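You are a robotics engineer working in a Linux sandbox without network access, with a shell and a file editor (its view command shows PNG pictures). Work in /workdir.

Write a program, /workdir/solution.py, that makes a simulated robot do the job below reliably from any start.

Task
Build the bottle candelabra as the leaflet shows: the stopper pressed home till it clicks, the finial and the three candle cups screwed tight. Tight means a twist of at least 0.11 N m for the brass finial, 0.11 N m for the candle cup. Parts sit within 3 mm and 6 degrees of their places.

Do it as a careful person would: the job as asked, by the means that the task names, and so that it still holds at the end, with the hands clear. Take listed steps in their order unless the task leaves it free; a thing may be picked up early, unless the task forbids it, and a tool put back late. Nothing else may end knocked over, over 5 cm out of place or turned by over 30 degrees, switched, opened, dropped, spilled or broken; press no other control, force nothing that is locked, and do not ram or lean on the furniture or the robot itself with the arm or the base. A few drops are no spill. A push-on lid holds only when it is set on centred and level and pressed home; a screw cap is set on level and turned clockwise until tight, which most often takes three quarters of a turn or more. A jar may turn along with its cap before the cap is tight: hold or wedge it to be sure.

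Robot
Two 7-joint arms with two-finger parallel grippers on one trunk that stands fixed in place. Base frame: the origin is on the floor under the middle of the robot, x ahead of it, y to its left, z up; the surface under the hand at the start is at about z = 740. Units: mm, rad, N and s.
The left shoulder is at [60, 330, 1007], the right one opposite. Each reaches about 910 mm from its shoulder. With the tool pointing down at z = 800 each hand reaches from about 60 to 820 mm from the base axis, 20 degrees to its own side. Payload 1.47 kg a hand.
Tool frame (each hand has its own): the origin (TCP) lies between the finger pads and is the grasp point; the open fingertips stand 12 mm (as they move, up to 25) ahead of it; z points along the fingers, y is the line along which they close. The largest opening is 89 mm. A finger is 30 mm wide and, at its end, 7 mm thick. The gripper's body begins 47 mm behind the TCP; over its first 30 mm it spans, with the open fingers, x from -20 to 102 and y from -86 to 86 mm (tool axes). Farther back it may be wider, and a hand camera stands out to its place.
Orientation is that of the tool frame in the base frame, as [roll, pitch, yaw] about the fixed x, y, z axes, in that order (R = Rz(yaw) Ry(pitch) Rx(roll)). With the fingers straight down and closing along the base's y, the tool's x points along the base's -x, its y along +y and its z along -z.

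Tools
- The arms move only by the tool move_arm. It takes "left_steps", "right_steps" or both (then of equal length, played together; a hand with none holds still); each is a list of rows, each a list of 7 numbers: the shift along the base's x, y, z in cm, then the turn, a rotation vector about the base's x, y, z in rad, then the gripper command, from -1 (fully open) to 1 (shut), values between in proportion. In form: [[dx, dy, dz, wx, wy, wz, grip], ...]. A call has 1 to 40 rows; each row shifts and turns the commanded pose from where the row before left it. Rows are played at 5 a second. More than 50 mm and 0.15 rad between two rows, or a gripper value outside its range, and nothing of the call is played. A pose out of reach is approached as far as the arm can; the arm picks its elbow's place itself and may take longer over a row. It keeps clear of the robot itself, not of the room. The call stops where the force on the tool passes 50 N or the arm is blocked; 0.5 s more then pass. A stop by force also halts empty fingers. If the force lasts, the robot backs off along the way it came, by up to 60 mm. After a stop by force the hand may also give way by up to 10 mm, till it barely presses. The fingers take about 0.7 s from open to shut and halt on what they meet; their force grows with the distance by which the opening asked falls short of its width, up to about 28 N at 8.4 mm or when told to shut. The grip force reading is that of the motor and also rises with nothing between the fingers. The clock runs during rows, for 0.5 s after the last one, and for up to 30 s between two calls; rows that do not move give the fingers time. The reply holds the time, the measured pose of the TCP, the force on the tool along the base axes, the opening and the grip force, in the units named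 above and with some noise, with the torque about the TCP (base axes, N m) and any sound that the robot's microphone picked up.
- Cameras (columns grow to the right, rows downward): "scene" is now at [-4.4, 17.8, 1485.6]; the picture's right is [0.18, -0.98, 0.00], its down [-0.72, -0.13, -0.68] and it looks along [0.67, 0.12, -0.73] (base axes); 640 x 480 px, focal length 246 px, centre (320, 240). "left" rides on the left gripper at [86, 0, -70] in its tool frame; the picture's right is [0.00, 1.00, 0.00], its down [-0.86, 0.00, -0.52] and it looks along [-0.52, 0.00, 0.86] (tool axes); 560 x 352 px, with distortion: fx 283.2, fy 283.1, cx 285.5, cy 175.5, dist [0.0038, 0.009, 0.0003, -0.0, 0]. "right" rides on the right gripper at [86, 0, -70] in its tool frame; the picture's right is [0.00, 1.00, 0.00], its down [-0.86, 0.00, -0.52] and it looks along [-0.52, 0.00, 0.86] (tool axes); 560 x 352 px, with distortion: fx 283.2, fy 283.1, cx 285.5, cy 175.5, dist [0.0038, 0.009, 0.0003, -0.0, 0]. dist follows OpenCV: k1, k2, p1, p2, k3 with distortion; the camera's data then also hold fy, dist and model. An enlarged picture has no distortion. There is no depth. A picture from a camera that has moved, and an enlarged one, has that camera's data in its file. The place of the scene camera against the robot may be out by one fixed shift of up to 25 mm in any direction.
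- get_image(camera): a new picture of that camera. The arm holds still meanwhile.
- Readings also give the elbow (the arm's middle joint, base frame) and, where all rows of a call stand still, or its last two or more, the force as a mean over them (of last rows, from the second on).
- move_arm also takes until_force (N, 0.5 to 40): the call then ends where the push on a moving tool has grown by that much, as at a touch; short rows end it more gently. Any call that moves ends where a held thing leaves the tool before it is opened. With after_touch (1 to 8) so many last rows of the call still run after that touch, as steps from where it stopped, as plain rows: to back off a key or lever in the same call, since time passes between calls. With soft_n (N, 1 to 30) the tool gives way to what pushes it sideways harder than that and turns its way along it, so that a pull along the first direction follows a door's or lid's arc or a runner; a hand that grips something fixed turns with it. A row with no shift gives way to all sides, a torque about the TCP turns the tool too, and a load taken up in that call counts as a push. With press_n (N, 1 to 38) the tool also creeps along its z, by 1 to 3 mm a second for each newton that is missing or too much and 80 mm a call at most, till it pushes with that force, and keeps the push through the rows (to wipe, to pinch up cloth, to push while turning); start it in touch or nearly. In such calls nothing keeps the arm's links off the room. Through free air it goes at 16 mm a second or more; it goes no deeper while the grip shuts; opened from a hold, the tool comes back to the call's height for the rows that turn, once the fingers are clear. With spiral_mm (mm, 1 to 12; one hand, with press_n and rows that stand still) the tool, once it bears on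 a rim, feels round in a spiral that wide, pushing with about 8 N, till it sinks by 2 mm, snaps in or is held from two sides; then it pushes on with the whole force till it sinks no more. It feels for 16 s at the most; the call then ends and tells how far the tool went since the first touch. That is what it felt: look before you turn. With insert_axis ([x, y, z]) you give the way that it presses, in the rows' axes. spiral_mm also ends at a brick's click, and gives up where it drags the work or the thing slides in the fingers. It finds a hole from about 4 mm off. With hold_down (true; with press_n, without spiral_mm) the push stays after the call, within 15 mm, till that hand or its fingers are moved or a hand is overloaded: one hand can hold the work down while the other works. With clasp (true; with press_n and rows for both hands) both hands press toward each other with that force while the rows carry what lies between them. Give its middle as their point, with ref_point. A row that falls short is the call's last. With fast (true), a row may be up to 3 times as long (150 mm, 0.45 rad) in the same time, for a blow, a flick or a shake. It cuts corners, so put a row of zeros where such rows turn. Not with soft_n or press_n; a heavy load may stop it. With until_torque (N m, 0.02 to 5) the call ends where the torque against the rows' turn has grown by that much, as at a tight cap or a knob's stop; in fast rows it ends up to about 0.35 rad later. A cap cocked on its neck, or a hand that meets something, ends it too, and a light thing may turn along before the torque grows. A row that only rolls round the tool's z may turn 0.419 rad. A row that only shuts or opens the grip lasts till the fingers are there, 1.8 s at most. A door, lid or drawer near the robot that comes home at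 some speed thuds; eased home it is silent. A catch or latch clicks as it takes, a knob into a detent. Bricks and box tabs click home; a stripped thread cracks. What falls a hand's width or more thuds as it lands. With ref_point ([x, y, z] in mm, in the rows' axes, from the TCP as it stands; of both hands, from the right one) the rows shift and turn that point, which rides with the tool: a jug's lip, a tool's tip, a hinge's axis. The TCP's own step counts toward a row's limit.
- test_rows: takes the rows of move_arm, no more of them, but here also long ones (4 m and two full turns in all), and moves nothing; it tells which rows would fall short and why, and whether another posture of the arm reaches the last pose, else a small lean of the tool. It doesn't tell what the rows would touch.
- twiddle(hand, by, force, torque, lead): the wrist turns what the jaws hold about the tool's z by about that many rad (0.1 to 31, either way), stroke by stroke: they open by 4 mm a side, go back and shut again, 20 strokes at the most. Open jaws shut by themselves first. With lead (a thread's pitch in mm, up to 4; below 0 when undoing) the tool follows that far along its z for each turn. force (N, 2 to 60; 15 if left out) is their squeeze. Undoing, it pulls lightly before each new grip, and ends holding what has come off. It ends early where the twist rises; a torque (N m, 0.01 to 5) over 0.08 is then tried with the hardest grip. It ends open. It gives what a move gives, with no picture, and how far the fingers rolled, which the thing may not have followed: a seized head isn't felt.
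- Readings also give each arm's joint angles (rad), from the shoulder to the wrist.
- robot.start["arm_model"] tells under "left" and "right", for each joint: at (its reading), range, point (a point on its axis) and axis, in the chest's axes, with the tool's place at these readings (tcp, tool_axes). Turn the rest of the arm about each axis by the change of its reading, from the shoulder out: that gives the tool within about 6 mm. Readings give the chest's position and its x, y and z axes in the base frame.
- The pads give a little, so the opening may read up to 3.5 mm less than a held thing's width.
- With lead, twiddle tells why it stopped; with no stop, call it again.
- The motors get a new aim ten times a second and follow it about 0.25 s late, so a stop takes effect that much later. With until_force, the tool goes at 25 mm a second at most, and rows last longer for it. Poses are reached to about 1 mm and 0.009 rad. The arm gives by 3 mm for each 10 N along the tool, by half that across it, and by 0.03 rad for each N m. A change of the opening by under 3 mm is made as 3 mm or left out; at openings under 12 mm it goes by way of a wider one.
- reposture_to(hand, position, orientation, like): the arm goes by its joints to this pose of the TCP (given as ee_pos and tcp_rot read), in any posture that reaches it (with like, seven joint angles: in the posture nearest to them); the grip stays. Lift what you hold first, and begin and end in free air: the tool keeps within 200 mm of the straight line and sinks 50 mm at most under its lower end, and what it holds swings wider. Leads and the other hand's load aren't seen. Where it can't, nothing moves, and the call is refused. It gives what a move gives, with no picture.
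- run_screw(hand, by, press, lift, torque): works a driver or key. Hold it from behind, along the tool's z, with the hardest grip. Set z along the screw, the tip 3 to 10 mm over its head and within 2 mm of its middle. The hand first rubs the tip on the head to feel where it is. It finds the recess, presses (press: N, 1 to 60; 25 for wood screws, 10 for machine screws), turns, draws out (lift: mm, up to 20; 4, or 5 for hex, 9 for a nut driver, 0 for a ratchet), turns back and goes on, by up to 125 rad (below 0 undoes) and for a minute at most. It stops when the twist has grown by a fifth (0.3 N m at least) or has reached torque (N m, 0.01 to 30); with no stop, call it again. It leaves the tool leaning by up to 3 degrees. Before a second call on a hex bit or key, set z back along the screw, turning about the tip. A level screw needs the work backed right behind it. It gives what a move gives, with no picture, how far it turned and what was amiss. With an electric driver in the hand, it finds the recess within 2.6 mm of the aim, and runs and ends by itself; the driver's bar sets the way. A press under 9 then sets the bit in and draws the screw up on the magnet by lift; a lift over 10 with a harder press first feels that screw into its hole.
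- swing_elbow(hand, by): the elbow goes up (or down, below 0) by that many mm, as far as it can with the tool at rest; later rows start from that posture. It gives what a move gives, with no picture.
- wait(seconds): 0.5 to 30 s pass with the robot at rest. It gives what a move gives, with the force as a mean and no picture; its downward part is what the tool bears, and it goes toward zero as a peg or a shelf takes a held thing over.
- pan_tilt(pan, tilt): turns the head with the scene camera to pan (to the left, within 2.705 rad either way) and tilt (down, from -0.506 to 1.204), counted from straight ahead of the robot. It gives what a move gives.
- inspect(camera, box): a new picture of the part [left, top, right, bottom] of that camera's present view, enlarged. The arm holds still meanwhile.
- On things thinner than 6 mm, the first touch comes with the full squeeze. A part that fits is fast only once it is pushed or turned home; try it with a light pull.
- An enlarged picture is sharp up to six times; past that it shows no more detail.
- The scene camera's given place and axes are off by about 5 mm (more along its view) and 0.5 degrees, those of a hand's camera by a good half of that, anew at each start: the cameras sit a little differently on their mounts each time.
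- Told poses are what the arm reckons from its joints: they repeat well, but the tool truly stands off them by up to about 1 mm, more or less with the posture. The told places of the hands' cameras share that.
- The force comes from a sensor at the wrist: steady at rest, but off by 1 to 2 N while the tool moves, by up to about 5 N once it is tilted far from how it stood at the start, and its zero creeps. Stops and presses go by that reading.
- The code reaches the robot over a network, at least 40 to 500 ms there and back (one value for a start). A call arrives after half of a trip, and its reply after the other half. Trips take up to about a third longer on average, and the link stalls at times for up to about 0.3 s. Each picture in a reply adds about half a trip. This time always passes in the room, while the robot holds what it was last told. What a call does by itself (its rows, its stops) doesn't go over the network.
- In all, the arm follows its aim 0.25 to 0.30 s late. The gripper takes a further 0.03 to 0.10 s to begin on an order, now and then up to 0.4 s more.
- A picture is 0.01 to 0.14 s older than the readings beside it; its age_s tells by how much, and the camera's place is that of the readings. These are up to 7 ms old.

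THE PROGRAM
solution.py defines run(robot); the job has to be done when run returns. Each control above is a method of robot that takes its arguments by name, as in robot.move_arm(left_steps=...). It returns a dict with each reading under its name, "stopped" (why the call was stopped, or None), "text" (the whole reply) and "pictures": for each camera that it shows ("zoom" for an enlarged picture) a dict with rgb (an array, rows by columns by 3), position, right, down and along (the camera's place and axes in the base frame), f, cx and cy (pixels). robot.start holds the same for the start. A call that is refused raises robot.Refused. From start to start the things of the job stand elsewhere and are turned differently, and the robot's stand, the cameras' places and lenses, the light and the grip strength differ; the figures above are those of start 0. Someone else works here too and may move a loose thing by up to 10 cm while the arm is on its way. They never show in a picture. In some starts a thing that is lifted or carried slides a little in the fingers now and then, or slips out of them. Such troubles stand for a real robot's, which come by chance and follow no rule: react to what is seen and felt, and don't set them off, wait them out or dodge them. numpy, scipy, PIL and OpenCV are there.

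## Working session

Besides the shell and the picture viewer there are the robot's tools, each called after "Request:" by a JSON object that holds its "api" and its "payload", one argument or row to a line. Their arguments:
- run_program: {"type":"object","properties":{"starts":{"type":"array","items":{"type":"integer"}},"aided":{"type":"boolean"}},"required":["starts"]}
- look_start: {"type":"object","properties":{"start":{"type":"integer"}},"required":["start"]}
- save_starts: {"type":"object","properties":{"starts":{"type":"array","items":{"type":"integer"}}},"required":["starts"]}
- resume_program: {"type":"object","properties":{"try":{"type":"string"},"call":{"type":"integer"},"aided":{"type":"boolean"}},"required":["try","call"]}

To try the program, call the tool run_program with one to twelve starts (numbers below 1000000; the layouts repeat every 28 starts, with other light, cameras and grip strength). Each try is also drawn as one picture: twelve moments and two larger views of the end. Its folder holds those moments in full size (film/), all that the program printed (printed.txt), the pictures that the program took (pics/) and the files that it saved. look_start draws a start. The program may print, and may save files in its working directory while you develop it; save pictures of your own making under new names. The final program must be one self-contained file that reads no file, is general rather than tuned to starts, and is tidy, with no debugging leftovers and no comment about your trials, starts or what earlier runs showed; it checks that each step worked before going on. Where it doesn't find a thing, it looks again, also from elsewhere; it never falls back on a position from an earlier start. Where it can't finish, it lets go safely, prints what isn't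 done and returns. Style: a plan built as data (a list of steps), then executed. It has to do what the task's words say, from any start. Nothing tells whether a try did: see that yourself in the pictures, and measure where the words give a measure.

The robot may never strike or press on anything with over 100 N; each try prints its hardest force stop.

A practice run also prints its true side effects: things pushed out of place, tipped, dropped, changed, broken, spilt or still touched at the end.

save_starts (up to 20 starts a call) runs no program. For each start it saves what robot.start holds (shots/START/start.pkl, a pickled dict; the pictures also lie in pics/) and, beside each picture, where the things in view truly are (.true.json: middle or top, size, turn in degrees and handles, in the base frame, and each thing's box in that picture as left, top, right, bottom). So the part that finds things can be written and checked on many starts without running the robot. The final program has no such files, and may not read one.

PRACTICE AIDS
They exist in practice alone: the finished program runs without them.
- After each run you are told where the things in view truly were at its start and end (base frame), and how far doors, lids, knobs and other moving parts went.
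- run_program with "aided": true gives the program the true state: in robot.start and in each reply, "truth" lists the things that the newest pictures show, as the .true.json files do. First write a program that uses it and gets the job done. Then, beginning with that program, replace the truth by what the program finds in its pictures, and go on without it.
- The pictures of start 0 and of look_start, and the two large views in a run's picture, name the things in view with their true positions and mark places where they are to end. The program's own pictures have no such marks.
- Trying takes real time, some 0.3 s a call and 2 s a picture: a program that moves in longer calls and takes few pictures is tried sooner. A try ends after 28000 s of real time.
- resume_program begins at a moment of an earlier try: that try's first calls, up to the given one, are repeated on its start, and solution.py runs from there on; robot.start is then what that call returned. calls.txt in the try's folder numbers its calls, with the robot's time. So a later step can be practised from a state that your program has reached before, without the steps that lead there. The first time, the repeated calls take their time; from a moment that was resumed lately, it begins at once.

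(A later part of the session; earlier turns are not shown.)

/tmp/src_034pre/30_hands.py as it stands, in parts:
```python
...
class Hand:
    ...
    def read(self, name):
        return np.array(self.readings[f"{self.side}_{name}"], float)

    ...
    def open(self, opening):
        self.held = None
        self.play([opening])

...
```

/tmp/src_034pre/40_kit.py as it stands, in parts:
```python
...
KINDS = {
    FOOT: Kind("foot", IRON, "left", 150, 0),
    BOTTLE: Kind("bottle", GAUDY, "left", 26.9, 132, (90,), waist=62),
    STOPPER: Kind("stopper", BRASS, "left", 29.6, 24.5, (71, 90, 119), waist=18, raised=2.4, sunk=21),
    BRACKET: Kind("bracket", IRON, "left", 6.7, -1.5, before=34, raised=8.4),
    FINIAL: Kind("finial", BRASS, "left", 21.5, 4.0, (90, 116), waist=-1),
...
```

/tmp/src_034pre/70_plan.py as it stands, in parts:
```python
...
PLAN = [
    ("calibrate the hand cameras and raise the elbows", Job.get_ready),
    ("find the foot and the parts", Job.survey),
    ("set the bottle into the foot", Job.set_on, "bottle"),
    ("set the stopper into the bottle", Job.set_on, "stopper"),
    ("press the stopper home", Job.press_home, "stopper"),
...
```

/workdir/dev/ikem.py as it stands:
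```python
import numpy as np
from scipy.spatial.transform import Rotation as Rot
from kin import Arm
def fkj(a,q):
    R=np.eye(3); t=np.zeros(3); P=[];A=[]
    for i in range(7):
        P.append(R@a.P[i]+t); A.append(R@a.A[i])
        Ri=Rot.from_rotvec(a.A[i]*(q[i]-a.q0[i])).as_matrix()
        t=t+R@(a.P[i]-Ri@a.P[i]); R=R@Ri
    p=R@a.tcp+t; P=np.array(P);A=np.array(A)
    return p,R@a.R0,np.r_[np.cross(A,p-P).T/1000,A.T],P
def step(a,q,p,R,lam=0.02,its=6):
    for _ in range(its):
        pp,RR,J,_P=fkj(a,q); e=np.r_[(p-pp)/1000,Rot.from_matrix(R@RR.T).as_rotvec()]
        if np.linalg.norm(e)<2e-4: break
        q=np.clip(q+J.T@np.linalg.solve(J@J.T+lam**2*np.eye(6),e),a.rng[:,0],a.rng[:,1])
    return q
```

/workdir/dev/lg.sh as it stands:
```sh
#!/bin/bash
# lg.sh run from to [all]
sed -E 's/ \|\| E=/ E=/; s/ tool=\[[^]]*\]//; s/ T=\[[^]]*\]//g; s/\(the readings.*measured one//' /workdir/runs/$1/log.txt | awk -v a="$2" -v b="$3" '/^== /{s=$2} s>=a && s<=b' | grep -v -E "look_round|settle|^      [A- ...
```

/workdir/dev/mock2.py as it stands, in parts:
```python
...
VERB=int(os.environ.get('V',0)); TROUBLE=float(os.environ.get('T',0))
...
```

```bash
cd /workdir && W=200 dev/lg.sh 034_start24 2 5 | grep -v "swing_elbow" | grep -v "_play.*w=88.8" | head -60; W=200 dev/lg.sh 034_start23 3 6 | grep -v "_play\|swing_elbow" | head -70
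```

```text
== 2 set the bottle into the foot (call 18, t 20)
#19 [53] _play l12 p=[708.5 206.5 955.4] e=[-0.6 -0.4 0.6] az=-47.5/-48 t=0.2 F=[0.0 0.1 0.0] w=50.9  
   L1 pick_up BOTTLE m=0.81 p=[710.2 210.3 748.8] d=[0.7 3.1 0.5] lean=0.1 yaw=-0.0 | true [710 210] z[749 899] yaw 0.0 tilt 0
#21 [56] _play l1 p=[709.8 210.2 955.3] e=[-0.3 -0.2 0.0] az=-47.5/-48 t=0.2 F=[0.1 0.0 0.0] w=50.9  
#22 [57] _play l1 p=[709.7 209.8 955.2] e=[-0.4 -0.6 -0.1] az=-48.0/-48 t=-0.2 F=[0.1 0.1 0.0] w=50.9  
#23 [58] _play l1 p=[710.4 211.3 955.2] e=[0.3 0.9 -0.1] az=-47.4/-48 t=0.6 F=[0.1 0.0 0.2] w=50.9  
#24 [59] _play l1 p=[709.6 210.4 955.7] e=[-0.5 -0.0 0.4] az=-48.0/-48 t=-0.4 F=[0.0 0.1 0.2] w=50.9  
#25 [62] _play l11 p=[710.6 209.8 905.2] e=[0.5 -0.6 -0.1] az=-47.4/-48 t=-0.1 F=[0.1 -0.1 0.3] w=50.9  
   L2 pick_up BOTTLE m=0.87 p=[710.1 210.3 748.7] d=[-0.0 0.0 -0.1] lean=0.1 yaw=-0.0 | true [710 210] z[749 899] yaw 0.0 tilt 0
#27 [64] _play l1 p=[710.7 209.9 905.6] e=[0.6 -0.5 0.3] az=-47.4/-48 t=0.0 F=[0.3 0.1 0.3] w=26.4  
#28 [66] _play l3 p=[710.5 210.2 955.8] e=[0.4 -0.2 0.5] az=-47.4/-48 t=0.1 F=[0.0 0.0 0.2] w=0.0 row 3 (left hand): the held thing left the tool; the commanded pose is now the   | true [706 208] z[74
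   MISHAP the part slipped out of the fingers
#29 [67] _play l1 p=[710.5 210.3 955.7] e=[0.0 0.1 -0.1] az=-47.4/-47 t=0.1 F=[0.0 -0.1 0.0] w=24.0  
#30 [70] _play l11 p=[680.2 470.3 960.1] e=[0.2 0.3 0.1] az=12.9/13 t=25.0 F=[0.2 -0.2 0.3] w=24.0  
   L3 look_over BOTTLE m=0.23 FAIL p=[682.9 69.0 757.8] d=[-1.8 0.9 -1.2] lean=0.5 yaw=-0.0 | true [706 208] z[749 899] yaw -3.0 tilt 0
   L4 look_over BOTTLE m=0.22 FAIL p=[683.8 71.2 758.8] d=[-1.0 3.1 -0.2] lean=0.1 yaw=0.0 | true [706 208] z[749 899] yaw -3.0 tilt 0
   L5 look_over PAN m=0.93 p=[574.8 -221.6 748.7] d=[0.5 0.1 0.0] lean=0.1 yaw=0.1 | true [575 -221] z[749 760] yaw 0.0 tilt 0
   SURVEY (S8) cpu 35
      PAN m=1.00 p=[574.7 -65.7 748.6] lean=0 yaw=-0 | true [575 -65] z[749 760] yaw 0.0 tilt 0
#53 [143] _play l12 p=[705.1 206.3 954.8] e=[-0.4 -0.3 -0.1] az=-47.7/-48 t=-0.2 F=[0.3 0.2 0.2] w=50.9  
   L6 pick_up BOTTLE m=0.83 p=[706.6 208.5 748.9] d=[0.8 1.8 0.4] lean=0.1 yaw=-0.0 | true [706 208] z[749 899] yaw -3.0 tilt 0
#55 [146] _play l1 p=[706.2 208.8 955.5] e=[-0.4 0.2 0.2] az=-47.7/-48 t=-0.2 F=[0.1 -0.1 0.2] w=50.9  
#56 [147] _play l1 p=[707.2 207.7 955.2] e=[0.6 -0.9 -0.1] az=-47.7/-48 t=-0.2 F=[0.5 0.0 0.2] w=50.9  
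#57 [148] _play l1 p=[706.0 208.6 955.4] e=[-0.6 -0.0 0.1] az=-48.2/-48 t=0.2 F=[0.1 0.0 0.2] w=50.9  
#58 [149] _play l1 p=[707.1 209.1 955.2] e=[0.5 0.5 -0.1] az=-47.7/-48 t=0.5 F=[0.3 0.0 0.0] w=50.9  
#59 [151] _play l10 p=[706.7 208.7 904.9] e=[0.1 0.1 -0.4] az=-47.7/-48 t=-0.2 F=[0.1 0.0 0.1] w=50.9  
   L7 pick_up BOTTLE m=0.87 p=[706.4 208.8 748.5] d=[-0.2 0.3 -0.4] lean=0.1 yaw=-0.0 | true [706 208] z[749 899] yaw -3.0 tilt 0
#61 [154] _play l1 p=[706.5 208.7 905.2] e=[-0.1 0.1 -0.1] az=-47.7/-48 t=-0.1 F=[0.2 0.1 0.2] w=25.9  
#62 [156] _play l3 p=[706.5 208.0 955.0] e=[-0.1 -0.6 -0.3] az=-47.7/-48 t=-0.2 F=[0.4 0.2 -1.8] w=25.9   | true [706 208] z[799 949] yaw -3.0 tilt 0
   DROP in row 4 of 8 at [668.2 96.6 958.5]
#63 [158] _play l7 p=[668.1 96.6 952.7] e=[-0.1 -0.0 0.3] az=-59.5/-60 t=-0.5 F=[-0.3 0.1 0.3] w=33.6   | true [665 93] z[784 934] yaw -15.0 tilt 0
#64 [159] _play l2 p=[668.0 96.6 952.5] e=[-0.2 -0.0 0.1] az=-59.5/-60 t=-0.5 F=[-0.1 -0.1 0.2] w=25.9   | true [667 95] z[784 935] yaw -15.0 tilt 1
   L8 line_up BOTTLE m=0.44 FAIL p=[667.1 94.9 793.8] d=[-0.8 -2.8 -1.9] lean=1.2 yaw=-11.8 | true [667 95] z[784 935] yaw -15.0 tilt 1
#66 [162] _play l6 p=[656.4 84.7 952.6] e=[-0.1 -0.1 0.2] az=-59.5/-60 t=-0.5 F=[0.1 -0.1 -1.0] w=25.9   | true [656 83] z[784 935] yaw -15.0 tilt 1
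   L9 line_up BOTTLE m=0.48 FAIL p=[655.5 82.9 795.3] d=[-0.8 -2.9 -0.6] lean=0.4 yaw=-11.8 | true [656 83] z[784 935] yaw -15.0 tilt 1
#68 [166] _play l6 p=[683.4 100.7 952.6] e=[-0.7 -0.3 0.2] az=-59.6/-60 t=-0.4 F=[-0.1 0.0 -0.9] w=25.9   | true [683 99] z[784 935] yaw -15.0 tilt 1
   L10 line_up BOTTLE m=0.64 p=[682.4 97.9 787.0] d=[-0.9 -3.8 -8.9] lean=0.8 yaw=-11.9 | true [683 99] z[784 935] yaw -15.0 tilt 1
   L11 line_up FOOT m=0.92 p=[685.3 70.1 748.2] d=[0.4 0.9 -0.4] lean=0.2 yaw=0.0 | true [685 70] z[749 784] yaw -90.0 tilt 0
#71 [168] _play l2 p=[686.1 73.1 960.1] e=[-0.1 0.3 -0.8] az=-59.5/-60 t=-0.4 F=[0.1 0.1 -1.7] w=25.9   | true [685 71] z[791 943] yaw -15.0 tilt 1
#72 [169] _play l1 p=[686.2 73.0 953.3] e=[0.0 0.2 0.9] az=-59.5/-60 t=-0.3 F=[0.1 0.0 -1.5] w=25.9   | true [685 71] z[785 936] yaw -15.0 tilt 1
#73 [170] _play l1 p=[686.1 72.8 951.8] e=[-0.1 -0.0 -0.6] az=-59.6/-60 t=-0.4 F=[0.1 -0.1 -1.6] w=25.9   | true [685 71] z[783 934] yaw -15.0 tilt 1
#74 [175] _play l19 p=[686.0 72.5 927.3] e=[-0.2 -0.3 3.1] az=-59.5/-60 t=0.1 F=[0.1 -0.1 0.0] w=25.9 row 19 (left hand): the force on the tool changed by as much as was asked; the   | true [686 70] z
#75 [176] _play l5 p=[685.9 72.3 927.3] e=[-0.3 -0.5 3.1] az=-59.5/-60 t=0.1 F=[-0.4 0.1 3.2] w=25.9   | true [686 70] z[759 910] yaw -15.0 tilt 1
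#76 [178] _play l1 p=[685.9 72.4 927.3] e=[-0.3 -0.4 3.1] az=-59.5/-60 t=0.1 F=[0.2 0.1 0.3] w=50.9  
   L12 set_on BOTTLE m=0.76 p=[686.0 69.3 759.1] d=[-0.8 0.2 -2.7] lean=0.2 yaw=-11.8 | true [685 69] z[759 909] yaw -15.0 tilt 0
== 3 set the stopper into the bottle (call 77, t 178)
#78 [185] _play l15 p=[575.2 203.7 850.0] e=[0.4 0.2 0.4] az=-30.9/-31 t=-0.1 F=[0.2 -0.1 0.2] w=53.5  
   L13 pick_up STOPPER m=0.89 p=[575.7 205.1 751.0] d=[0.9 1.9 0.3] lean=0.3 yaw=0.1 | true [575 205] z[751 807] yaw 0.0 tilt 0
#80 [186] _play l1 p=[576.2 205.5 850.0] e=[0.6 0.3 0.1] az=-31.0/-31 t=-0.1 F=[0.0 0.0 0.2] w=53.5  
#81 [187] _play l1 p=[575.2 204.6 849.9] e=[-0.4 -0.6 0.0] az=-31.0/-31 t=-0.1 F=[0.1 0.1 0.2] w=53.5  
#82 [188] _play l1 p=[575.0 205.6 850.0] e=[-0.6 0.4 0.1] az=-30.5/-31 t=0.3 F=[0.2 -0.2 0.1] w=53.5  
#83 [189] _play l1 p=[576.2 205.7 849.8] e=[0.6 0.5 -0.1] az=-31.0/-31 t=-0.1 F=[0.0 -0.2 0.2] w=53.5  
#84 [192] _play l10 p=[575.5 204.4 799.8] e=[-0.1 -0.8 -0.1] az=-31.0/-31 t=-0.1 F=[0.0 -0.1 0.4] w=53.5  
   L14 pick_up STOPPER m=0.88 p=[575.3 205.1 750.9] d=[-0.3 0.0 -0.1] lean=0.1 yaw=0.1 | true [575 205] z[751 807] yaw 0.0 tilt 0
#86 [194] _play l1 p=[575.6 204.5 800.2] e=[0.0 -0.7 0.3] az=-31.0/-31 t=-0.1 F=[0.1 -0.2 0.4] w=29.5  
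#87 [196] _play l3 p=[574.9 205.0 850.0] e=[-0.7 -0.2 0.1] az=-31.0/-31 t=-0.1 F=[0.0 -0.1 -0.5] w=29.5   | true [574 205] z[801 857] yaw 0.0 tilt 0
   DROP in row 1 of 11 at [593.1 184.9 876.2]
#88 [197] _play l4 p=[627.9 144.3 926.3] e=[-0.2 -0.1 0.1] az=-46.7/-47 t=0.2 F=[0.4 0.0 -0.2] w=37.2   | true [612 134] z[733 796] yaw 36.0 tilt 118
#89 [199] _play l2 p=[627.7 143.9 925.8] e=[-0.4 -0.5 -0.4] az=-46.7/-47 t=0.2 F=[0.1 0.0 0.2] w=0.0   | true [612 134] z[733 796] yaw 36.0 tilt 118
   MISHAP the part slipped out of the fingers
== 3 set the stopper into the bottle (call 55, t 130)
   L11 pick_up STOPPER m=0.97 p=[574.9 206.0 750.8] d=[0.4 2.0 0.2] lean=0.3 yaw=-0.0 | true [575 205] z[751 807] yaw 0.0 tilt 0
   L12 pick_up STOPPER m=0.91 p=[574.8 205.8 750.2] d=[-0.1 -0.2 -0.5] lean=0.2 yaw=-0.1 | true [575 205] z[751 807] yaw 0.0 tilt 0
   DROP in row 5 of 10 at [662.9 105.9 975.7]
   MISHAP the part slipped out of the fingers
   L13 look_over STOPPER m=0.40 FAIL p=[685.0 72.5 885.2] d=[-0.0 1.2 -1.8] lean=0.1 yaw=0.0 | true [641 196] z[743 784] yaw -148.0 tilt 92
   L14 look_over STOPPER m=0.39 FAIL p=[685.0 71.0 887.9] d=[0.1 -0.4 0.9] lean=0.0 yaw=0.0 | true [641 196] z[743 784] yaw -148.0 tilt 92
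   L15 look_over PAN m=0.89 p=[574.8 -142.6 748.6] d=[-0.1 0.8 -2.0] lean=0.4 yaw=0.1 | true [575 -143] z[749 760] yaw 0.0 tilt 0
   L16 look_over PAN m=0.90 p=[574.9 -64.9 748.5] d=[-0.7 0.7 -0.1] lean=0.6 yaw=0.1 | true [575 -65] z[749 760] yaw 0.0 tilt 0
   L17 look_over STOPPER m=0.31 FAIL p=[645.3 196.3 736.7] d=[10.1 -0.3 -12.2] lean=11.0 yaw=0.1 | true [641 196] z[743 784] yaw -148.0 tilt 92
   L18 look_over PAN m=0.16 FAIL p=[847.1 592.7 741.3] d=[1.3 1.1 -5.2] lean=19.4 yaw=1.7 | true [575 -65] z[749 760] yaw 0.0 tilt 0
   L19 look_over PAN m=0.90 p=[574.9 -220.6 748.5] d=[-0.3 0.9 0.1] lean=0.4 yaw=0.1 | true [575 -221] z[749 760] yaw 0.0 tilt 0
   L20 look_over STOPPER m=0.75 p=[653.2 171.1 764.4] d=[-0.9 -0.5 3.1] lean=92.2 yaw=-63.2 | true [641 196] z[743 784] yaw -148.0 tilt 92
   L21 admit STOPPER m=0.75 p=[653.4 171.2 764.4] d=[0.1 0.1 0.0] lean=92.1 yaw=18.2 | true [641 196] z[743 784] yaw -148.0 tilt 92
   SURVEY (S8) cpu 86
      STOPPER m=0.75 p=[653.4 171.2 764.7] lean=92 yaw=18 | true [641 196] z[743 784] yaw -148.0 tilt 92
   L22 pick_up STOPPER m=0.95 p=[653.0 171.3 764.4] d=[-0.4 0.1 -0.3] lean=92.3 yaw=17.3 | true [641 196] z[743 784] yaw -148.0 tilt 92
   L23 pick_up STOPPER m=0.85 p=[652.7 171.2 764.2] d=[-0.3 -0.1 -0.2] lean=92.3 yaw=17.2 | true [641 196] z[743 784] yaw -148.0 tilt 92
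   L24 fetch STOPPER m=0.18 FAIL p=[664.7 181.7 814.9] d=[3.3 3.4 2.4] lean=94.2 yaw=39.6 | true [641 196] z[793 834] yaw -148.0 tilt 92
   L25 pick_up STOPPER m=0.09 FAIL p=[707.3 258.3 758.3] d=[6.7 -2.8 -0.0] lean=70.5 yaw=155.2 | true [674 238] z[737 794] yaw 128.0 tilt 71
   MISHAP the stopper is not where it was seen
   L26 look_over STOPPER m=0.39 FAIL p=[684.0 72.9 886.0] d=[-0.9 1.6 -1.0] lean=0.1 yaw=-0.0 | true [674 238] z[737 794] yaw 128.0 tilt 71
   L27 look_over STOPPER m=0.43 FAIL p=[682.1 74.2 884.5] d=[-2.8 2.8 -2.5] lean=0.0 yaw=-0.0 | true [674 238] z[737 794] yaw 128.0 tilt 71
   L28 look_over PAN m=0.89 p=[575.1 -142.9 748.6] d=[1.4 0.4 -2.0] lean=0.2 yaw=0.0 | true [575 -143] z[749 760] yaw 0.0 tilt 0
   L29 look_over PAN m=0.91 p=[575.2 -64.7 748.7] d=[0.5 0.8 0.1] lean=0.2 yaw=0.2 | true [575 -65] z[749 760] yaw 0.0 tilt 0
   L30 look_over STOPPER m=0.27 FAIL p=[677.5 238.0 738.6] d=[10.0 0.3 -10.4] lean=9.6 yaw=0.6 | true [674 238] z[737 794] yaw 128.0 tilt 71
   L31 look_over PAN m=0.68 p=[577.0 -222.0 743.5] d=[3.3 -0.4 -4.9] lean=7.0 yaw=0.3 | true [575 -221] z[749 760] yaw 0.0 tilt 0
   L32 admit PAN m=0.64 p=[577.2 -222.0 743.3] d=[0.1 -0.0 -0.2] lean=7.6 yaw=0.4 | true [575 -221] z[749 760] yaw 0.0 tilt 0
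   L33 look_over STOPPER m=0.91 p=[700.3 242.3 755.9] d=[-0.9 0.7 1.0] lean=70.6 yaw=-167.6 | true [674 238] z[737 794] yaw 128.0 tilt 71
   L34 look_over PAN m=0.63 p=[577.7 -221.3 739.8] d=[5.6 -1.1 -18.4] lean=6.9 yaw=0.3 | true [575 -221] z[749 760] yaw 0.0 tilt 0
   L35 admit PAN m=0.96 p=[575.1 -220.7 748.8] d=[-2.6 0.6 8.9] lean=0.0 yaw=0.3 | true [575 -221] z[749 760] yaw 0.0 tilt 0
   SURVEY (S12) cpu 112
      STOPPER m=0.91 p=[700.3 242.3 755.4] lean=71 yaw=-168 | true [674 238] z[737 794] yaw 128.0 tilt 71
   L36 pick_up STOPPER m=0.92 p=[700.8 241.7 755.4] d=[0.5 -0.6 0.1] lean=71.1 yaw=-167.6 | true [674 238] z[737 794] yaw 128.0 tilt 71
   L37 pick_up STOPPER m=0.90 p=[701.6 241.7 756.0] d=[0.9 -0.0 0.5] lean=71.2 yaw=-167.6 | true [674 238] z[737 794] yaw 128.0 tilt 71
   L38 fetch STOPPER m=0.92 p=[700.6 241.9 806.3] d=[-0.5 0.4 -0.6] lean=71.6 yaw=-167.5 | true [674 238] z[787 844] yaw 127.0 tilt 71
   L39 pick_up STOPPER m=0.86 p=[568.0 75.7 748.6] d=[-2.2 -0.1 -0.0] lean=0.2 yaw=15.2 | true [568 75] z[749 805] yaw -16.0 tilt 0
   L40 pick_up STOPPER m=0.95 p=[567.6 75.7 748.4] d=[-0.4 0.1 -0.2] lean=0.2 yaw=15.2 | true [568 75] z[749 805] yaw -16.0 tilt 0
   DROP in row 0 of 3 at [567.9 75.7 814.2]
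   MISHAP the part slipped out of the fingers
   L41 look_over STOPPER m=0.42 FAIL p=[683.7 74.5 884.8] d=[-1.3 3.1 -2.2] lean=0.0 yaw=-0.0 | true [568 75] z[749 805] yaw -16.0 tilt 0
   L42 look_over STOPPER m=0.42 FAIL p=[685.5 71.4 886.2] d=[0.5 0.0 -0.8] lean=0.0 yaw=0.0 | true [568 75] z[749 805] yaw -16.0 tilt 0
   L43 look_over STOPPER m=0.90 p=[567.5 75.4 748.2] d=[0.5 -1.9 -2.4] lean=0.2 yaw=0.0 | true [568 75] z[749 805] yaw -16.0 tilt 0
   L44 look_over PAN m=0.89 p=[574.9 -142.6 748.5] d=[-0.6 0.6 -2.0] lean=0.2 yaw=0.1 | true [575 -143] z[749 760] yaw 0.0 tilt 0
   L45 look_over PAN m=0.90 p=[575.0 -64.6 748.4] d=[-1.1 0.5 1.8] lean=0.3 yaw=0.1 | true [575 -65] z[749 760] yaw 0.0 tilt 0
   L46 look_over PAN m=0.92 p=[574.7 -220.5 748.3] d=[0.5 -1.8 -0.2] lean=0.2 yaw=-0.1 | true [575 -221] z[749 760] yaw 0.0 tilt 0
   SURVEY (S16) cpu 41
   L47 pick_up STOPPER m=0.88 p=[567.5 76.0 748.3] d=[0.1 0.6 -0.3] lean=0.1 yaw=0.0 | true [568 75] z[749 805] yaw -16.0 tilt 0
   L48 pick_up STOPPER m=0.93 p=[567.7 76.0 748.1] d=[0.2 0.1 -0.2] lean=0.1 yaw=0.0 | true [568 75] z[749 805] yaw -16.0 tilt 0
   L49 line_up STOPPER m=0.94 p=[668.9 98.8 921.7] d=[0.0 -0.0 0.3] lean=0.3 yaw=4.3 | true [669 98] z[922 978] yaw -12.0 tilt 0
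   L50 line_up BOTTLE m=0.76 p=[685.0 71.6 758.9] d=[0.1 0.3 -0.1] lean=0.1 yaw=-0.0 | true [685 70] z[759 909] yaw -13.0 tilt 0
   L51 set_on STOPPER m=0.93 p=[685.0 71.3 887.9] d=[-0.0 0.0 -0.1] lean=0.1 yaw=4.4 | true [685 70] z[888 944] yaw -12.0 tilt 0
== 4 press the stopper home (call 243, t 713)
   L52 press_home STOPPER m=0.92 p=[685.1 71.2 888.2] d=[0.2 -0.1 -0.3] lean=0.1 yaw=0.0 | true [685 70] z[888 944] yaw -12.0 tilt 0
== 5 set the bracket on the stopper (call 259, t 736)
   L53 pick_up BRACKET m=0.94 p=[645.0 316.4 756.2] d=[0.1 0.6 -0.2] lean=0.0 yaw=0.0 | true [645 315] z[756 794] yaw -90.0 tilt 0
   L54 pick_up BRACKET m=0.87 p=[644.6 316.0 755.9] d=[-0.3 -0.4 -0.3] lean=0.2 yaw=0.0 | true [645 315] z[756 794] yaw -90.0 tilt 0
   DROP in row 0 of 12 at [631.3 316.2 851.4]
   MISHAP the part slipped out of the fingers
   L55 look_over BRACKET m=0.25 FAIL p=[683.2 71.4 920.2] d=[-1.8 0.0 -0.6] lean=0.0 yaw=55.6 | true [645 315] z[756 794] yaw -90.0 tilt 0
   L56 look_over BRACKET m=0.26 FAIL p=[683.9 71.8 921.8] d=[-1.0 0.5 1.0] lean=0.0 yaw=60.3 | true [645 315] z[756 794] yaw -90.0 tilt 0
   L57 look_over PAN m=0.89 p=[575.3 -142.8 748.6] d=[0.5 0.2 -2.0] lean=0.3 yaw=0.1 | true [575 -143] z[749 760] yaw 0.0 tilt 0
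   L58 look_over PAN m=0.90 p=[575.1 -64.8 748.5] d=[0.0 0.5 -0.0] lean=0.3 yaw=0.1 | true [575 -65] z[749 760] yaw 0.0 tilt 0
   L59 look_over PAN m=0.90 p=[574.9 -221.0 748.7] d=[-0.3 0.1 0.3] lean=0.3 yaw=0.1 | true [575 -221] z[749 760] yaw 0.0 tilt 0
   SURVEY (S20) cpu 38
   L60 pick_up BRACKET m=0.95 p=[644.7 316.2 755.8] d=[0.2 1.0 -0.6] lean=0.1 yaw=-0.0 | true [645 315] z[756 794] yaw -90.0 tilt 0
   L61 pick_up BRACKET m=0.89 p=[644.7 316.4 756.2] d=[-0.0 0.2 0.4] lean=0.0 yaw=-0.0 | true [645 315] z[756 794] yaw -90.0 tilt 0
   DROP in row 4 of 12 at [644.2 197.5 939.5]
   MISHAP the part slipped out of the fingers
   L62 look_over BRACKET m=0.27 FAIL p=[684.0 71.1 921.3] d=[-1.0 -0.3 0.5] lean=0.0 yaw=10.2 | true [655 197] z[748 786] yaw -92.0 tilt 0
```

```bash
cd /workdir && W=200 dev/lg.sh 034_start24 3 5 | grep -v "swing_elbow" | grep -v "_play.*w=88.8" | sed -n '14,50p'; cat dev/mock2.py; cat dev/vis.py
```

```text
#89 [199] _play l2 p=[627.7 143.9 925.8] e=[-0.4 -0.5 -0.4] az=-46.7/-47 t=0.2 F=[0.1 0.0 0.2] w=0.0   | true [612 134] z[733 796] yaw 36.0 tilt 118
   MISHAP the part slipped out of the fingers
#90 [200] _play l1 p=[627.7 143.9 925.8] e=[-0.4 -0.5 -0.4] az=-46.7/-47 t=0.2 F=[0.1 -0.1 0.3] w=24.0  
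#91 [203] _play l11 p=[679.7 469.6 959.9] e=[-0.3 -0.4 -0.1] az=12.9/13 t=25.2 F=[0.4 -0.2 0.3] w=24.0  
   L15 look_over STOPPER m=0.36 FAIL p=[686.0 70.0 885.9] d=[0.8 -0.1 -1.1] lean=0.1 yaw=-0.0 | true [612 134] z[733 796] yaw 36.0 tilt 118
   L16 look_over STOPPER m=0.34 FAIL p=[684.8 69.3 889.8] d=[-0.5 -0.8 2.8] lean=0.1 yaw=0.0 | true [612 134] z[733 796] yaw 36.0 tilt 118
   L17 look_over PAN m=0.93 p=[574.8 -221.8 748.7] d=[1.5 -0.9 0.2] lean=0.1 yaw=0.0 | true [575 -221] z[749 760] yaw 0.0 tilt 0
   L18 look_over STOPPER m=0.83 p=[603.3 156.8 776.9] d=[0.3 1.5 0.5] lean=117.8 yaw=106.5 | true [612 134] z[733 796] yaw 36.0 tilt 118
   SURVEY (S12) cpu 78
      PAN m=1.00 p=[573.9 -65.2 748.5] lean=0 yaw=-0 | true [575 -65] z[749 760] yaw 0.0 tilt 0
      STOPPER m=0.83 p=[603.3 156.8 776.9] lean=118 yaw=106 | true [612 134] z[733 796] yaw 36.0 tilt 118
#116 [310] _play l14 p=[606.5 135.3 828.5] e=[-0.4 -0.0 0.4] az=-19.8/-20 t=42.0 F=[0.3 -0.1 0.4] w=85.6  
   L19 pick_up STOPPER m=0.86 p=[603.9 157.1 776.9] d=[0.5 0.3 -0.0] lean=117.7 yaw=106.6 | true [612 134] z[733 796] yaw 36.0 tilt 118
#118 [312] _play l1 p=[607.6 135.5 828.7] e=[0.1 -0.1 0.6] az=-19.8/-20 t=42.0 F=[0.4 -0.1 0.3] w=85.6  
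#119 [315] _play l11 p=[607.1 134.9 778.0] e=[-0.4 -0.7 -0.1] az=-19.8/-20 t=42.0 F=[0.5 -0.1 0.3] w=85.6  
   L20 pick_up STOPPER m=0.80 p=[603.8 157.0 776.9] d=[-0.1 -0.1 -0.0] lean=117.7 yaw=106.4 | true [612 134] z[733 796] yaw 36.0 tilt 118
#121 [318] _play l1 p=[607.2 135.3 777.8] e=[-0.3 -0.3 -0.3] az=-19.6/-20 t=42.0 F=[0.2 0.2 0.3] w=30.4  
#122 [319] _play l3 p=[607.1 135.4 828.4] e=[-0.4 -0.2 0.3] az=-19.7/-20 t=42.0 F=[0.3 0.1 -0.2] w=30.8   | true [605 135] z[789 843] yaw 52.0 tilt 118
   L21 fetch STOPPER m=0.23 FAIL p=[588.9 141.4 827.0] d=[0.0 -0.9 -0.5] lean=118.5 yaw=156.8 | true [605 135] z[789 842] yaw 52.0 tilt 118
#124 [326] _play l7 p=[559.4 31.4 799.0] e=[0.1 -0.3 -0.8] az=-10.5/-10 t=68.2 F=[0.2 0.1 -0.3] w=30.8   | true [563 30] z[769 805] yaw 62.0 tilt 93
#125 [330] _play l13 p=[559.1 31.9 775.5] e=[-0.2 0.2 1.7] az=-10.6/-10 t=68.2 F=[0.7 0.0 0.7] w=30.8 row 13 (left hand): the force on the tool changed by as much as was asked; the   | true [563 30] z
#126 [331] _play l2 p=[559.3 31.9 775.6] e=[-0.0 0.2 1.8] az=-10.1/-10 t=67.7 F=[0.8 0.0 1.2] w=30.8 row 2 (left hand): the force on the tool changed by as much as was asked; the c  | true [563 30] z[
#127 [332] _play l1 p=[559.3 32.0 775.5] e=[0.0 0.1 -0.1] az=-10.1/-10 t=67.7 F=[0.4 0.1 0.4] w=43.2  
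#128 [337] _play l17 p=[679.4 469.8 959.2] e=[-0.6 -0.2 -0.8] az=12.9/13 t=25.3 F=[0.4 -0.1 0.2] w=43.2  
#130 [345] _play r27 p=[575.1 28.9 826.6] e=[0.6 -0.5 0.8] az=169.7/170 t=0.0 F=[0.1 -0.3 0.0] w=54.0  
   L22 pick_up STOPPER m=0.89 p=[538.4 41.9 764.6] d=[-4.1 6.7 -1.8] lean=92.3 yaw=139.6 | true [563 30] z[745 782] yaw 62.0 tilt 92
#133 [348] _play r3 p=[567.1 26.5 823.8] e=[-0.2 -0.7 -0.2] az=153.0/153 t=-0.1 F=[0.0 -0.7 0.3] w=54.0  
#134 [349] _play r1 p=[567.0 27.4 823.8] e=[-0.3 0.2 -0.2] az=153.1/153 t=0.2 F=[0.2 -0.7 0.4] w=54.0  
#135 [350] _play r1 p=[568.2 27.6 824.0] e=[0.9 0.4 0.0] az=153.1/153 t=-0.1 F=[0.0 -0.4 -0.1] w=54.0  
#136 [351] _play r1 p=[567.1 27.5 823.7] e=[-0.2 0.3 -0.3] az=152.6/153 t=-0.1 F=[0.2 -0.2 -0.3] w=54.0  
#137 [354] _play r10 p=[566.9 27.2 774.0] e=[-0.4 0.0 0.0] az=153.2/153 t=0.2 F=[-0.3 -0.4 0.5] w=54.0  
   L23 pick_up STOPPER m=0.84 p=[538.1 42.1 763.9] d=[-0.3 0.1 -0.6] lean=92.4 yaw=140.2 | true [563 30] z[745 782] yaw 62.0 tilt 92
#139 [356] _play r1 p=[567.1 27.1 774.4] e=[-0.2 -0.1 0.4] az=153.1/153 t=0.2 F=[-0.2 -0.2 0.5] w=29.2  
#140 [358] _play r3 p=[567.3 26.5 824.5] e=[0.0 -0.7 0.5] az=153.1/153 t=0.2 F=[-0.1 -0.6 -0.8] w=29.2   | true [563 29] z[795 832] yaw 62.0 tilt 92
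   L24 fetch STOPPER m=0.86 p=[538.6 41.2 813.8] d=[0.3 -0.2 -0.2] lean=92.3 yaw=139.7 | true [563 29] z[795 832] yaw 62.0 tilt 92
   MISHAP there is no room for the stopper
   MISHAP there is no room for the stopper
"""Dry run with the arm's real kinematics, perfect fits, a crude contact model, and random troubles."""
import pickle,sys,os,types,traceback,numpy as np
sys.path.insert(0,'/workdir/dev')
from ikem import *
import kin
os.makedirs('/tmp/mock',exist_ok=True); os.chdir('/tmp/mock')
m=types.ModuleType('sol'); sys.modules['sol']=m; G=m.__dict__
import glob
exec(compile(''.join(open(f).read() for f in sorted(glob.glob('/workdir/src/*.py')))+os.environ.get('X',''),'sol.py','exec'),G)
globals().update({k:v for k,v in G.items() if not k.startswith('__') and k not in('run','step')})
VERB=int(os.environ.get('V',0)); TROUBLE=float(os.environ.get('T',0))
def f_(v,d=2): return ' '.join(f'{x:.{d}f}' for x in v)
class M:
    class Refused(Exception): pass
    def __init__(s,seed):
        s.rng=np.random.default_rng(seed); s.start=pickle.load(open(f'/workdir/shots/{seed%30}/start.pkl','rb')); s.st=dict(s.start); s.turned=0; s.n=0
        s.arm={h:kin.Arm(s.start['arm_model'][h]) for h in('left','right')}; s.q={h:np.array(s.start[h+'_joint angles']) for h in s.arm}
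        s.cmd={}; s.notes=[]; s.stat=dict(elbow=0,repost=0,dev=0,q1=0,near=1e9,low=1e9)
        for h in s.arm: s.cmd[h]=s.report(h)
    def report(s,h):
        p,R,J,P=fkj(s.arm[h],s.q[h]); s.st[h+'_ee_pos']=p; s.st[h+'_tcp_rot']=Rot.from_matrix(R).as_euler('xyz'); s.st[h+'_joint angles']=s.q[h]; s.st[h+'_elbow']=P[3]
        if h=='right' and P[3][1]<-500 and P[3][1]<s.stat['elbow']-15: s.note(f'ELBOW {f_(P[3],0)} q {f_(s.q[h])} at {f_(p,0)}')
        if h=='right': s.stat['elbow']=min(s.stat['elbow'],P[3][1])
        s.stat['low']=min(s.stat['low'],P[3][2]); s.stat['q1']=max(s.stat['q1'],abs(s.q[h][0]))
        return p,R
    def note(s,t):
        names=[f.name for f in traceback.extract_stack() if f.filename=='sol.py' and f.name not in('play','call','move','run','carry_out','lift','approach')]
        s.notes.append(f"#{s.n} {'/'.join(names)} {t}"); VERB and print(s.notes[-1])
    def move_arm(s,**k):
        s.n+=1; s.st=dict(s.st,stopped=None,text=''); names=[f.name for f in traceback.extract_stack()]
        for h in('left','right'):
            rows=k.get(h+'_steps') or []; assert len(rows)<=40; short=0
            for r in rows:
                assert np.linalg.norm(r[:3])<=5.0001 and np.linalg.norm(r[3:6])<=.15 and abs(r[6])<=1,r
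                for _ in range(2):
                    p,R=s.cmd[h]; s.cmd[h]=p+5*np.array(r[:3]),Rot.from_rotvec(np.array(r[3:6])/2).as_matrix()@R
                    s.q[h]=step(s.arm[h],s.q[h],*s.cmd[h])
                p,R=s.report(h); short=max(short,np.linalg.norm(p-s.cmd[h][0]),300*Rot.from_matrix(R@s.cmd[h][1].T).magnitude())
                if s.n==int(os.environ.get('N',-1)): print(f_(r,3),'|',f_(s.cmd[h][0],0),'|',f_(p,0),'|',f_(s.q[h]))
                f=[f for f in traceback.walk_stack(sys._getframe()) if 'kind' in f[0].f_locals or f[0].f_code.co_name in('steady','pick_up')]
                w=58 if f and f[0][0].f_code.co_name=='steady' else (lambda p,a:girth(p,facing(p)) if abs(wrap(a-facing(p),180))<40 or not p.lies or p.shape is CANDLE else p.shape.height)(f[0][0].f_locals['part'],f[0][0].f_locals['grip'].pose.azimuth) if f and f[0][0].f_code.co_name=='pick_up' else f[0][0].f_locals['kind'].width if f else 20
                s.st[h+'_width']=(1-r[6])*44.5 if r[6]<1 else w; s.st['time']+=.2 if any(r[:6]) else .5
                if 'screw_tight' in names and r[6]==1 and r[5]<0: s.turned-=np.degrees(r[5])
            if not rows: continue
            lim=[i+1 for i in range(7) if min(s.q[h][i]-s.arm[h].rng[i,0],s.arm[h].rng[i,1]-s.q[h][i])<.02]
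            if short>3 or lim: s.note(f'SHORT {h} {short:.0f} lim {lim} q {f_(s.q[h])} at {f_(p,0)}')
            if VERB>1 and 'travel' in names: print(f"  #{s.n} {h[0]}{len(rows)} {f_(p,0)} az {JOB[0].hands[h].aim.azimuth:.0f} E {f_(s.st[h+'_elbow'],0)} q {f_(s.q[h])}")
            if 'set_on' in names: s.turned=0
            s.st[h+'_ft_force']=[0,0,-3 if 'thread_catches' in names and rows[0][2]>0.05 else 3 if 'thread_catches' in names else 0]
            tight=s.turned>(2000 if h=='left' else 1400) and 'screw_tight' in names and rows[-1][6]==1 and rows[-1][5]<0
            s.st[h+'_torque']=[0,0,.25*tight]
            if tight and k.get('until_torque'): s.st['stopped']='torque'; s.cmd[h]=p,R
            if 'press_home' in names: s.st['text']='heard: snap'
            hand=JOB[0].hands[h]
            if hand.held and 'travel' in names and s.rng.random()<TROUBLE*.3:
                shape=hand.held.shape; poses=resting_poses(shape,True); s.st[h+'_width']=0
                for _ in range(200):
                    b=poses[s.rng.integers(len(poses))] if s.rng.random()<.6 else poses[0]
                    b=b.shifted(np.r_[np.clip(p[:2]+s.rng.normal(0,70,2),(500,-270),(790,400)),0])
                    if all(np.linalg.norm(level(b.middle-o.middle))>max(b.shape.radius,b.shape.height/2*b.lies)+o.shape.radius+3 for o in WORLD+HOLD): break
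                WORLD.append(b); s.note(f'drop {KINDS[shape].name} to {f_(b.p,0)} lean {b.lean:.0f}')
        s.st['time']+=.8
        return s.st
    def reposture_to(s,hand,position,orientation,like):
        s.n+=1; s.st=dict(s.st,stopped=None); a=s.arm[hand]; goal=np.array(position),Rot.from_euler('xyz',orientation).as_matrix()
        q=step(a,np.array(like),*goal,lam=.05,its=200); p0=s.st[hand+'_ee_pos']; d=goal[0]-p0; dev=0; low=2000
        for t in np.linspace(0,1,20):
            p=a.fk(s.q[hand]+t*(q-s.q[hand]))[0]; dev=max(dev,np.linalg.norm(p-p0-d*np.clip((p-p0)@d/max(d@d,1),0,1))); low=min(low,p[2])
        if VERB>1 or dev>60 and s.n>6: s.note(f'reposture {hand} dev {dev:.0f} low {low:.0f} from {f_(s.q[hand])} to {f_(q)}')
        s.stat['repost']+=1; s.q[hand]=q; s.cmd[hand]=s.report(hand); s.st['time']+=3.5; return s.st
    def swing_elbow(s,hand,by):
        s.n+=1; s.st=dict(s.st,stopped=None); a=s.arm[hand]; q=s.q[hand]; goal=fkj(a,q)[:2]
        for _ in range(300):
            _,_,J,P=fkj(a,q); n=np.linalg.svd(J)[2][-1]*.03
            c=max((step(a,np.clip(q+k*n,a.rng[:,0],a.rng[:,1]),*goal) for k in(1,-1)),key=lambda c:fkj(a,c)[3][3,2]*np.sign(by))
            if (fkj(a,c)[3][3,2]-P[3,2])*np.sign(by)<.05 or (np.minimum(c-a.rng[:,0],a.rng[:,1]-c)<.05).any(): break
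            q=c
        if VERB>1: print(f'     swing {f_(s.q[hand])} to {f_(q)}')
        s.stat['swing']=s.stat.get('swing',0)+1; s.q[hand]=q; s.report(hand); s.st['time']+=2; return s.st
    def get_image(s,camera): return dict(s.st,pictures=s.start['pictures'])
    def inspect(s,camera,box):
        assert 0<=box[0]<box[2]<=560.001 and 0<=box[1]<box[3]<=352.001,box
        return dict(s.st,pictures={'zoom':dict(s.start['pictures'][camera],rgb=np.zeros((8,8,3)))})
Z=748.6; WORLD=[]; JOB=[None]
home={FOOT:[(685,70,Z)],BOTTLE:[(710,210,Z)],STOPPER:[(575,205,751)],FINIAL:[(570,135,Z)],BRACKET:[(645,315,757)],
 PAN:[(575,y,Z) for y in(-65,-143,-221)],CUP:[(647,y,Z) for y in(-75,-145,-215)],CANDLE:[(725,y,Z) for y in(-80,-145,-210)]}
HOLD=[Body(HOLDERS[sh],np.array([*p[:2],Z])) for sh in HOLDERS for p in home[sh]]
Bench.sightings=lambda s,views,shape,fallen=False:[replace(b,match=.9) for b in WORLD if b.shape is shape and (fallen or b.stands)]
G['best_fit']=G['fit']=lambda view,body,*a,**k:replace(body,match=.9)
_init=Job.__init__
def init(s,r): JOB[0]=s; _init(s,r)
Job.__init__=init
_pick=Handling.pick_up
def pick(s,grip):
    r=grip.hand.robot; b=min((b for b in WORLD if b.shape is grip.part.shape),key=lambda b:distance(b,grip.part))
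    if b.shape in(PAN,CUP,FINIAL) and b.stands and r.rng.random()<TROUBLE:
        s.park(s.other(grip.hand)); s.travel(grip.hand,grip.standoff)
        for _ in range(200):
            c=b.shifted(r.rng.uniform(30,100)*heading(r.rng.uniform(0,360)))
            if c.p[0]>540 and all(np.linalg.norm(level(c.p-o.p))>b.shape.radius+o.shape.radius+5 for o in WORLD+HOLD if o is not b): WORLD.remove(b); WORLD.append(c); r.note(f'moved to {f_(c.p,0)}'); raise Mishap('moved')
    _pick(s,grip); WORLD.remove(b)
Handling.pick_up=pick
_put=Handling.put_down
def put(s,hand): _put(s,hand); WORLD.append(s.loose[-1])
Handling.put_down=put
_sits=Job.sits
Job.sits=lambda s,name,side:(was:=name in s.built,_sits(s,name,side),was or s.built.remove(name))[0] 
_strain=Hand.strain; _routes=Hand.routes; TRIED=[]
def strain(s,poses): v=_strain(s,poses); TRIED.append(v); return v
Hand.strain=strain
_travel=Bench.travel
def travel(s,hand,goal,*a,**k):
    s.back_out(hand); TRIED.clear(); st=hand.aim; q=hand.read('joint angles')
    try: _travel(s,hand,goal,*a,**k)
    finally:
        if len(TRIED)>1: hand.robot.note(f"DETOUR{' BAD' if min(TRIED)>1 else ''} {hand.side[0]} {f_(st.p,0)} {st.azimuth:.0f}/{st.tilt:.0f} > {f_(goal.p,0)} {goal.azimuth:.0f}/{goal.tilt:.0f} n={len(TRIED)} {TRIED[0]:.2f}>{min(TRIED):.2f}")
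Bench.travel=travel
G['print']=lambda *a:(VERB and print(*a),JOB[0].hands['left'].robot.notes.append(' '.join(a)))
_co=G['carry_out']
def co(job,words,*a): VERB>1 and print('==',words); return _co(job,words,*a)
G['carry_out']=co
for seed in map(int,sys.argv[1:]):
    WORLD[:]=[Body(sh,np.array(p,float)) for sh in home for p in home[sh]]
    r=M(seed); G['run'](r)
    print(seed,r.notes[-1][:60],'time',round(r.st['time']),'calls',r.n,{k:round(float(v),2) for k,v in r.stat.items() if k not in('dev','near')})
    if not VERB: [print('   ',n[:190]) for n in r.notes[:-1] if 'BAD' in n or 'SHORT' in n or 'ELBOW' in n or 'reposture' in n or n.startswith(('Trying','Going')) and 'moved' not in n and 'slipped' not in n]
import sys,pickle,glob,os,numpy as np,cv2
from PIL import Image,ImageDraw
np.set_printoptions(precision=2,suppress=True,linewidth=200)
def build(parts=None):
    fs=sorted(glob.glob('/workdir/src/*.py'))
    return ''.join(open(f).read() for f in fs if parts is None or int(os.path.basename(f)[:2])<parts)
exec(compile(build(),'src','exec'),globals())
def load(path):
    d=pickle.load(open(path+'.pkl','rb')); d['rgb']=np.array(Image.open(path+'.png').convert('RGB')); return d
def draw(view,bodies,fixed=(),S=1,crop=None,reach=2):
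    I=Image.fromarray(view.rgb.astype(np.uint8)).resize((int(view.rgb.shape[1]*S),int(view.rgb.shape[0]*S)),Image.BICUBIC); D=ImageDraw.Draw(I); allp=[]
    for b in bodies:
        own,n=view.lines(b,[o for o in (*bodies,*fixed) if o is not b])
        if not len(own): continue
        px=view.project(b.p+own@b.R.T); off,cl=view.edge_offsets(px,n,reach); allp.append(px)
        for p,o,c in zip((px+.5)*S-.5,off,cl):
            D.rectangle([p[0]-.3,p[1]-.3,p[0]+.3,p[1]+.3],fill=(0,255,255) if abs(o)<1 and c>.4 else (255,0,255))
    if crop and allp:
        a=np.concatenate(allp)*S; c=(a.min(0)+a.max(0))/2; I=I.crop((int(c[0]-crop[0]/2),int(c[1]-crop[1]/2),int(c[0]+crop[0]/2),int(c[1]+crop[1]/2)))
    return I
def sheet(ims,cols,out):
    w=max(i.width for i in ims); h=max(i.height for i in ims)
    M=Image.new('RGB',(w*cols,h*((len(ims)+cols-1)//cols)))
    for k,i in enumerate(ims): M.paste(i,(w*(k%cols),h*(k//cols)))
    M.save(out)

from scipy.spatial.transform import Rotation as Rot
NAMES={'bottle':'BOTTLE','stopper':'STOPPER','bracket':'BRACKET','finial':'FINIAL','drip pan':'PAN','cup':'CUP','red candle':'CANDLE','foot':'FOOT'}
def true_bodies(d,name):
    out=[]
    for x in d.get('truth') or []:
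        if name in x['name']:
            sh=globals()[NAMES[name]]; c=np.array(x['centre']); z=x['foot_top_z'][0]; R=np.eye(3)
            if name=='bracket': a=x['yaw']+90; c=c-18*heading(a); R=turn(UP,a); z+=1
            b=Body(sh,np.array([c[0],c[1],z]),R); b.tilt=x.get('tilt'); out.append(b)
    return out
def tcp(d,h):
    s=d['state']; return np.array(s[h+'_ee_pos']),Rot.from_euler('xyz',s[h+'_tcp_rot']).as_matrix(),s[h+'_width']
COL=dict(FOOT=IRON,BRACKET=IRON,STOPPER=BRASS,FINIAL=BRASS,CUP=BRASS,CANDLE=((-15,.5,.1),(14,1,1)),PAN=((-180,0,.3),(180,.7,1)),BOTTLE=((-180,.3,0),(180,1,1)))
NOMOUNT=(np.zeros(3),np.eye(3))
NOMINAL=(np.array([86.,0,-70]),np.array([[0,1,0],[-.856,0,-.517],[-.517,0,.856]])/np.array([[1],[np.hypot(.856,.517)],[np.hypot(.856,.517)]]))
def hview(d,h,cam=NOMINAL,fingers=True):
    p,R,w=tcp(d,h); return View(d,p+R@cam[0],cam[1]@R.T,finger_blocks(p,R,w) if fingers else ())
def calib(d,h,cam=NOMINAL):
    p,R,w=tcp(d,h); v=hview(d,h,cam,False); b=best_fit(v,Body(fingertips(w),p,R),(3,3,.3,.3),start=5)
    return ((v.eye-b.p)@b.R,v.axes@b.R),b.match

def undump(t): return t and Body(globals()[t[0]],*t[1:])
NAME={globals()[k]:k for k in 'FOOT BOTTLE STOPPER BRACKET FINIAL PAN CUP CANDLE STUD'.split()}
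def lview(run,k):
    d=load(f'/workdir/runs/{run}/L/{k}'); p,R=d['frame']; c=d['camera']
    return d,View(d,p+R@c[0],c[1]@R.T,finger_blocks(p,R,d['width']))
def show(run,ks,out='/tmp/m.png',cols=3,S=1):
    ims=[]
    for k in ks:
        r,k=k if isinstance(k,tuple) else (run,k)
        d,v=lview(r,k); I=draw(v,[undump(d['fit'])],[undump(o) for o in d['others']],S=S) if 'fit' in d else draw(v,[],S=S)
        ImageDraw.Draw(I).text((4,4),f"{r} {k} {d.get('who','')} {d['fit'][3]:.2f}" if 'fit' in d else f'{r} {k}',fill=(255,255,0)); ims.append(I)
    sheet(ims,cols,out)
def bench():
    b=Bench.__new__(Bench); b.loose,b.homes,b.built,b.anchors,b.steadier=[],[],[],{},None; return b
```

```bash
cd /workdir && cat /tmp/ed.py && python3 - <<'E'
s=open('dev/mock2.py').read()
s=s.replace("""            if hand.held and 'travel' in names and s.rng.random()<TROUBLE*.3:""",
"""            if hand.held and 'travel' in names and (s.rng.random()<TROUBLE*.3 or ONCE and KINDS[hand.held.shape].name in s.once and 'line_up' in names and s.rng.random()<.6 and not s.once.remove(KINDS[hand.held.shape].name)):""")
s=s.replace("s.cmd={}; s.notes=[];","s.once=list(ONCE); s.cmd={}; s.notes=[];")
s=s.replace("VERB=int(","ONCE=os.environ.get('ONCE','').split(); STOP=int(os.environ.get('STOP',99))\nVERB=int(")
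s=s.replace("for seed in map(int,sys.argv[1:]):","G['PLAN']=PLAN[:STOP+1]\nfor seed in map(int,sys.argv[1:]):")
s=s.replace("if not VERB: [print('   ',n[:190]) for n in r.notes[:-1] if ","if not VERB: [print('   ',n[:190]) for n in r.notes[:-1] if ONCE and ' drop ' in n and 'built' not in r.notes[-1] or ")
open('dev/mock2.py','w').write(s)
E
(ONCE="bottle" STOP=2 timeout 500 python3 dev/mock2.py 1 2 3 4 5 6 > /tmp/a.txt 2>&1 & ONCE="stopper" STOP=3 timeout 500 python3 dev/mock2.py 1 2 3 4 5 6 7 8 9 10 11 12 > /tmp/b.txt 2>&1; wait); cut -c1-170 /tmp/a.txt | uniq; cut -c1-170 /tmp/b.txt | uniq
```

```text
H='/workdir/src/30_hands.py'; B='/workdir/src/50_bench.py'; J='/workdir/src/60_job.py'; G='/workdir/src/55_handling.py'; K='/workdir/src/40_kit.py'; P='/workdir/src/70_plan.py'; V='/workdir/src/20_vision.py'
def sub(f,a,b,n=1):
    s=open(f).read(); assert s.count(a)==n,(f,a,s.count(a)); open(f,'w').write(s.replace(a,b))
def between(f,a,b,new):
    s=open(f).read(); i=s.index(a); j=s.index(b,i); open(f,'w').write(s[:i]+new+s[j:])
1 The candelabra is built. time 47 calls 19 {'elbow': -477.63, 'repost': 6.0, 'q1': 1.36, 'low': 1165.31}
2 Not done: set the bottle into the foot. time 87 calls 32 {'elbow': -439.27, 'repost': 12.0, 'q1': 1.42, 'low': 1066.37, 'swing': 1.0}
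    #14 set_on/line_up/back_out drop bottle to 778 188 778 lean 90
    Trying to set the bottle into the foot: there is no room for the bottle.
    Going clear: there is no room for the bottle.
3 The candelabra is built. time 97 calls 36 {'elbow': -459.01, 'repost': 12.0, 'q1': 1.41, 'low': 1166.06}
4 The candelabra is built. time 118 calls 45 {'elbow': -448.79, 'repost': 12.0, 'q1': 1.43, 'low': 1165.06, 'swing': 1.0}
5 The candelabra is built. time 103 calls 37 {'elbow': -448.81, 'repost': 12.0, 'q1': 1.43, 'low': 1164.42}
6 The candelabra is built. time 118 calls 45 {'elbow': -414.89, 'repost': 12.0, 'q1': 1.01, 'low': 1165.39, 'swing': 1.0}
1 The candelabra is built. time 185 calls 66 {'elbow': -477.63, 'repost': 12.0, 'q1': 1.71, 'low': 1092.3, 'swing': 4.0}
2 The candelabra is built. time 122 calls 45 {'elbow': -439.27, 'repost': 12.0, 'q1': 1.42, 'low': 1158.44}
3 The candelabra is built. time 145 calls 55 {'elbow': -459.01, 'repost': 12.0, 'q1': 1.41, 'low': 1099.62, 'swing': 2.0}
    #47 set_on/take/pick_up DETOUR BAD l 641 213 801 -32/42 > 645 210 848 -39/0 n=55 1.02>1.02
4 The candelabra is built. time 121 calls 45 {'elbow': -448.79, 'repost': 12.0, 'q1': 1.43, 'low': 1161.7}
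5 The candelabra is built. time 169 calls 61 {'elbow': -448.81, 'repost': 12.0, 'q1': 1.43, 'low': 1107.0, 'swing': 1.0}
6 The candelabra is built. time 126 calls 47 {'elbow': -414.89, 'repost': 12.0, 'q1': 1.01, 'low': 1162.34, 'swing': 1.0}
7 The candelabra is built. time 121 calls 45 {'elbow': -453.71, 'repost': 12.0, 'q1': 1.41, 'low': 1161.28}
8 The candelabra is built. time 171 calls 61 {'elbow': -408.81, 'repost': 12.0, 'q1': 1.93, 'low': 1035.25, 'swing': 1.0}
    #53 set_on/take/pick_up DETOUR BAD l 564 74 789 13/68 > 570 75 848 -54/0 n=55 1.18>1.08
9 The candelabra is built. time 70 calls 28 {'elbow': -457.12, 'repost': 6.0, 'q1': 1.42, 'low': 1161.6}
10 The candelabra is built. time 121 calls 45 {'elbow': -409.13, 'repost': 12.0, 'q1': 1.06, 'low': 1159.73}
11 The candelabra is built. time 125 calls 47 {'elbow': -405.85, 'repost': 12.0, 'q1': 1.45, 'low': 1157.86, 'swing': 1.0}
12 The candelabra is built. time 153 calls 53 {'elbow': -462.8, 'repost': 12.0, 'q1': 1.68, 'low': 1162.08, 'swing': 1.0}
```

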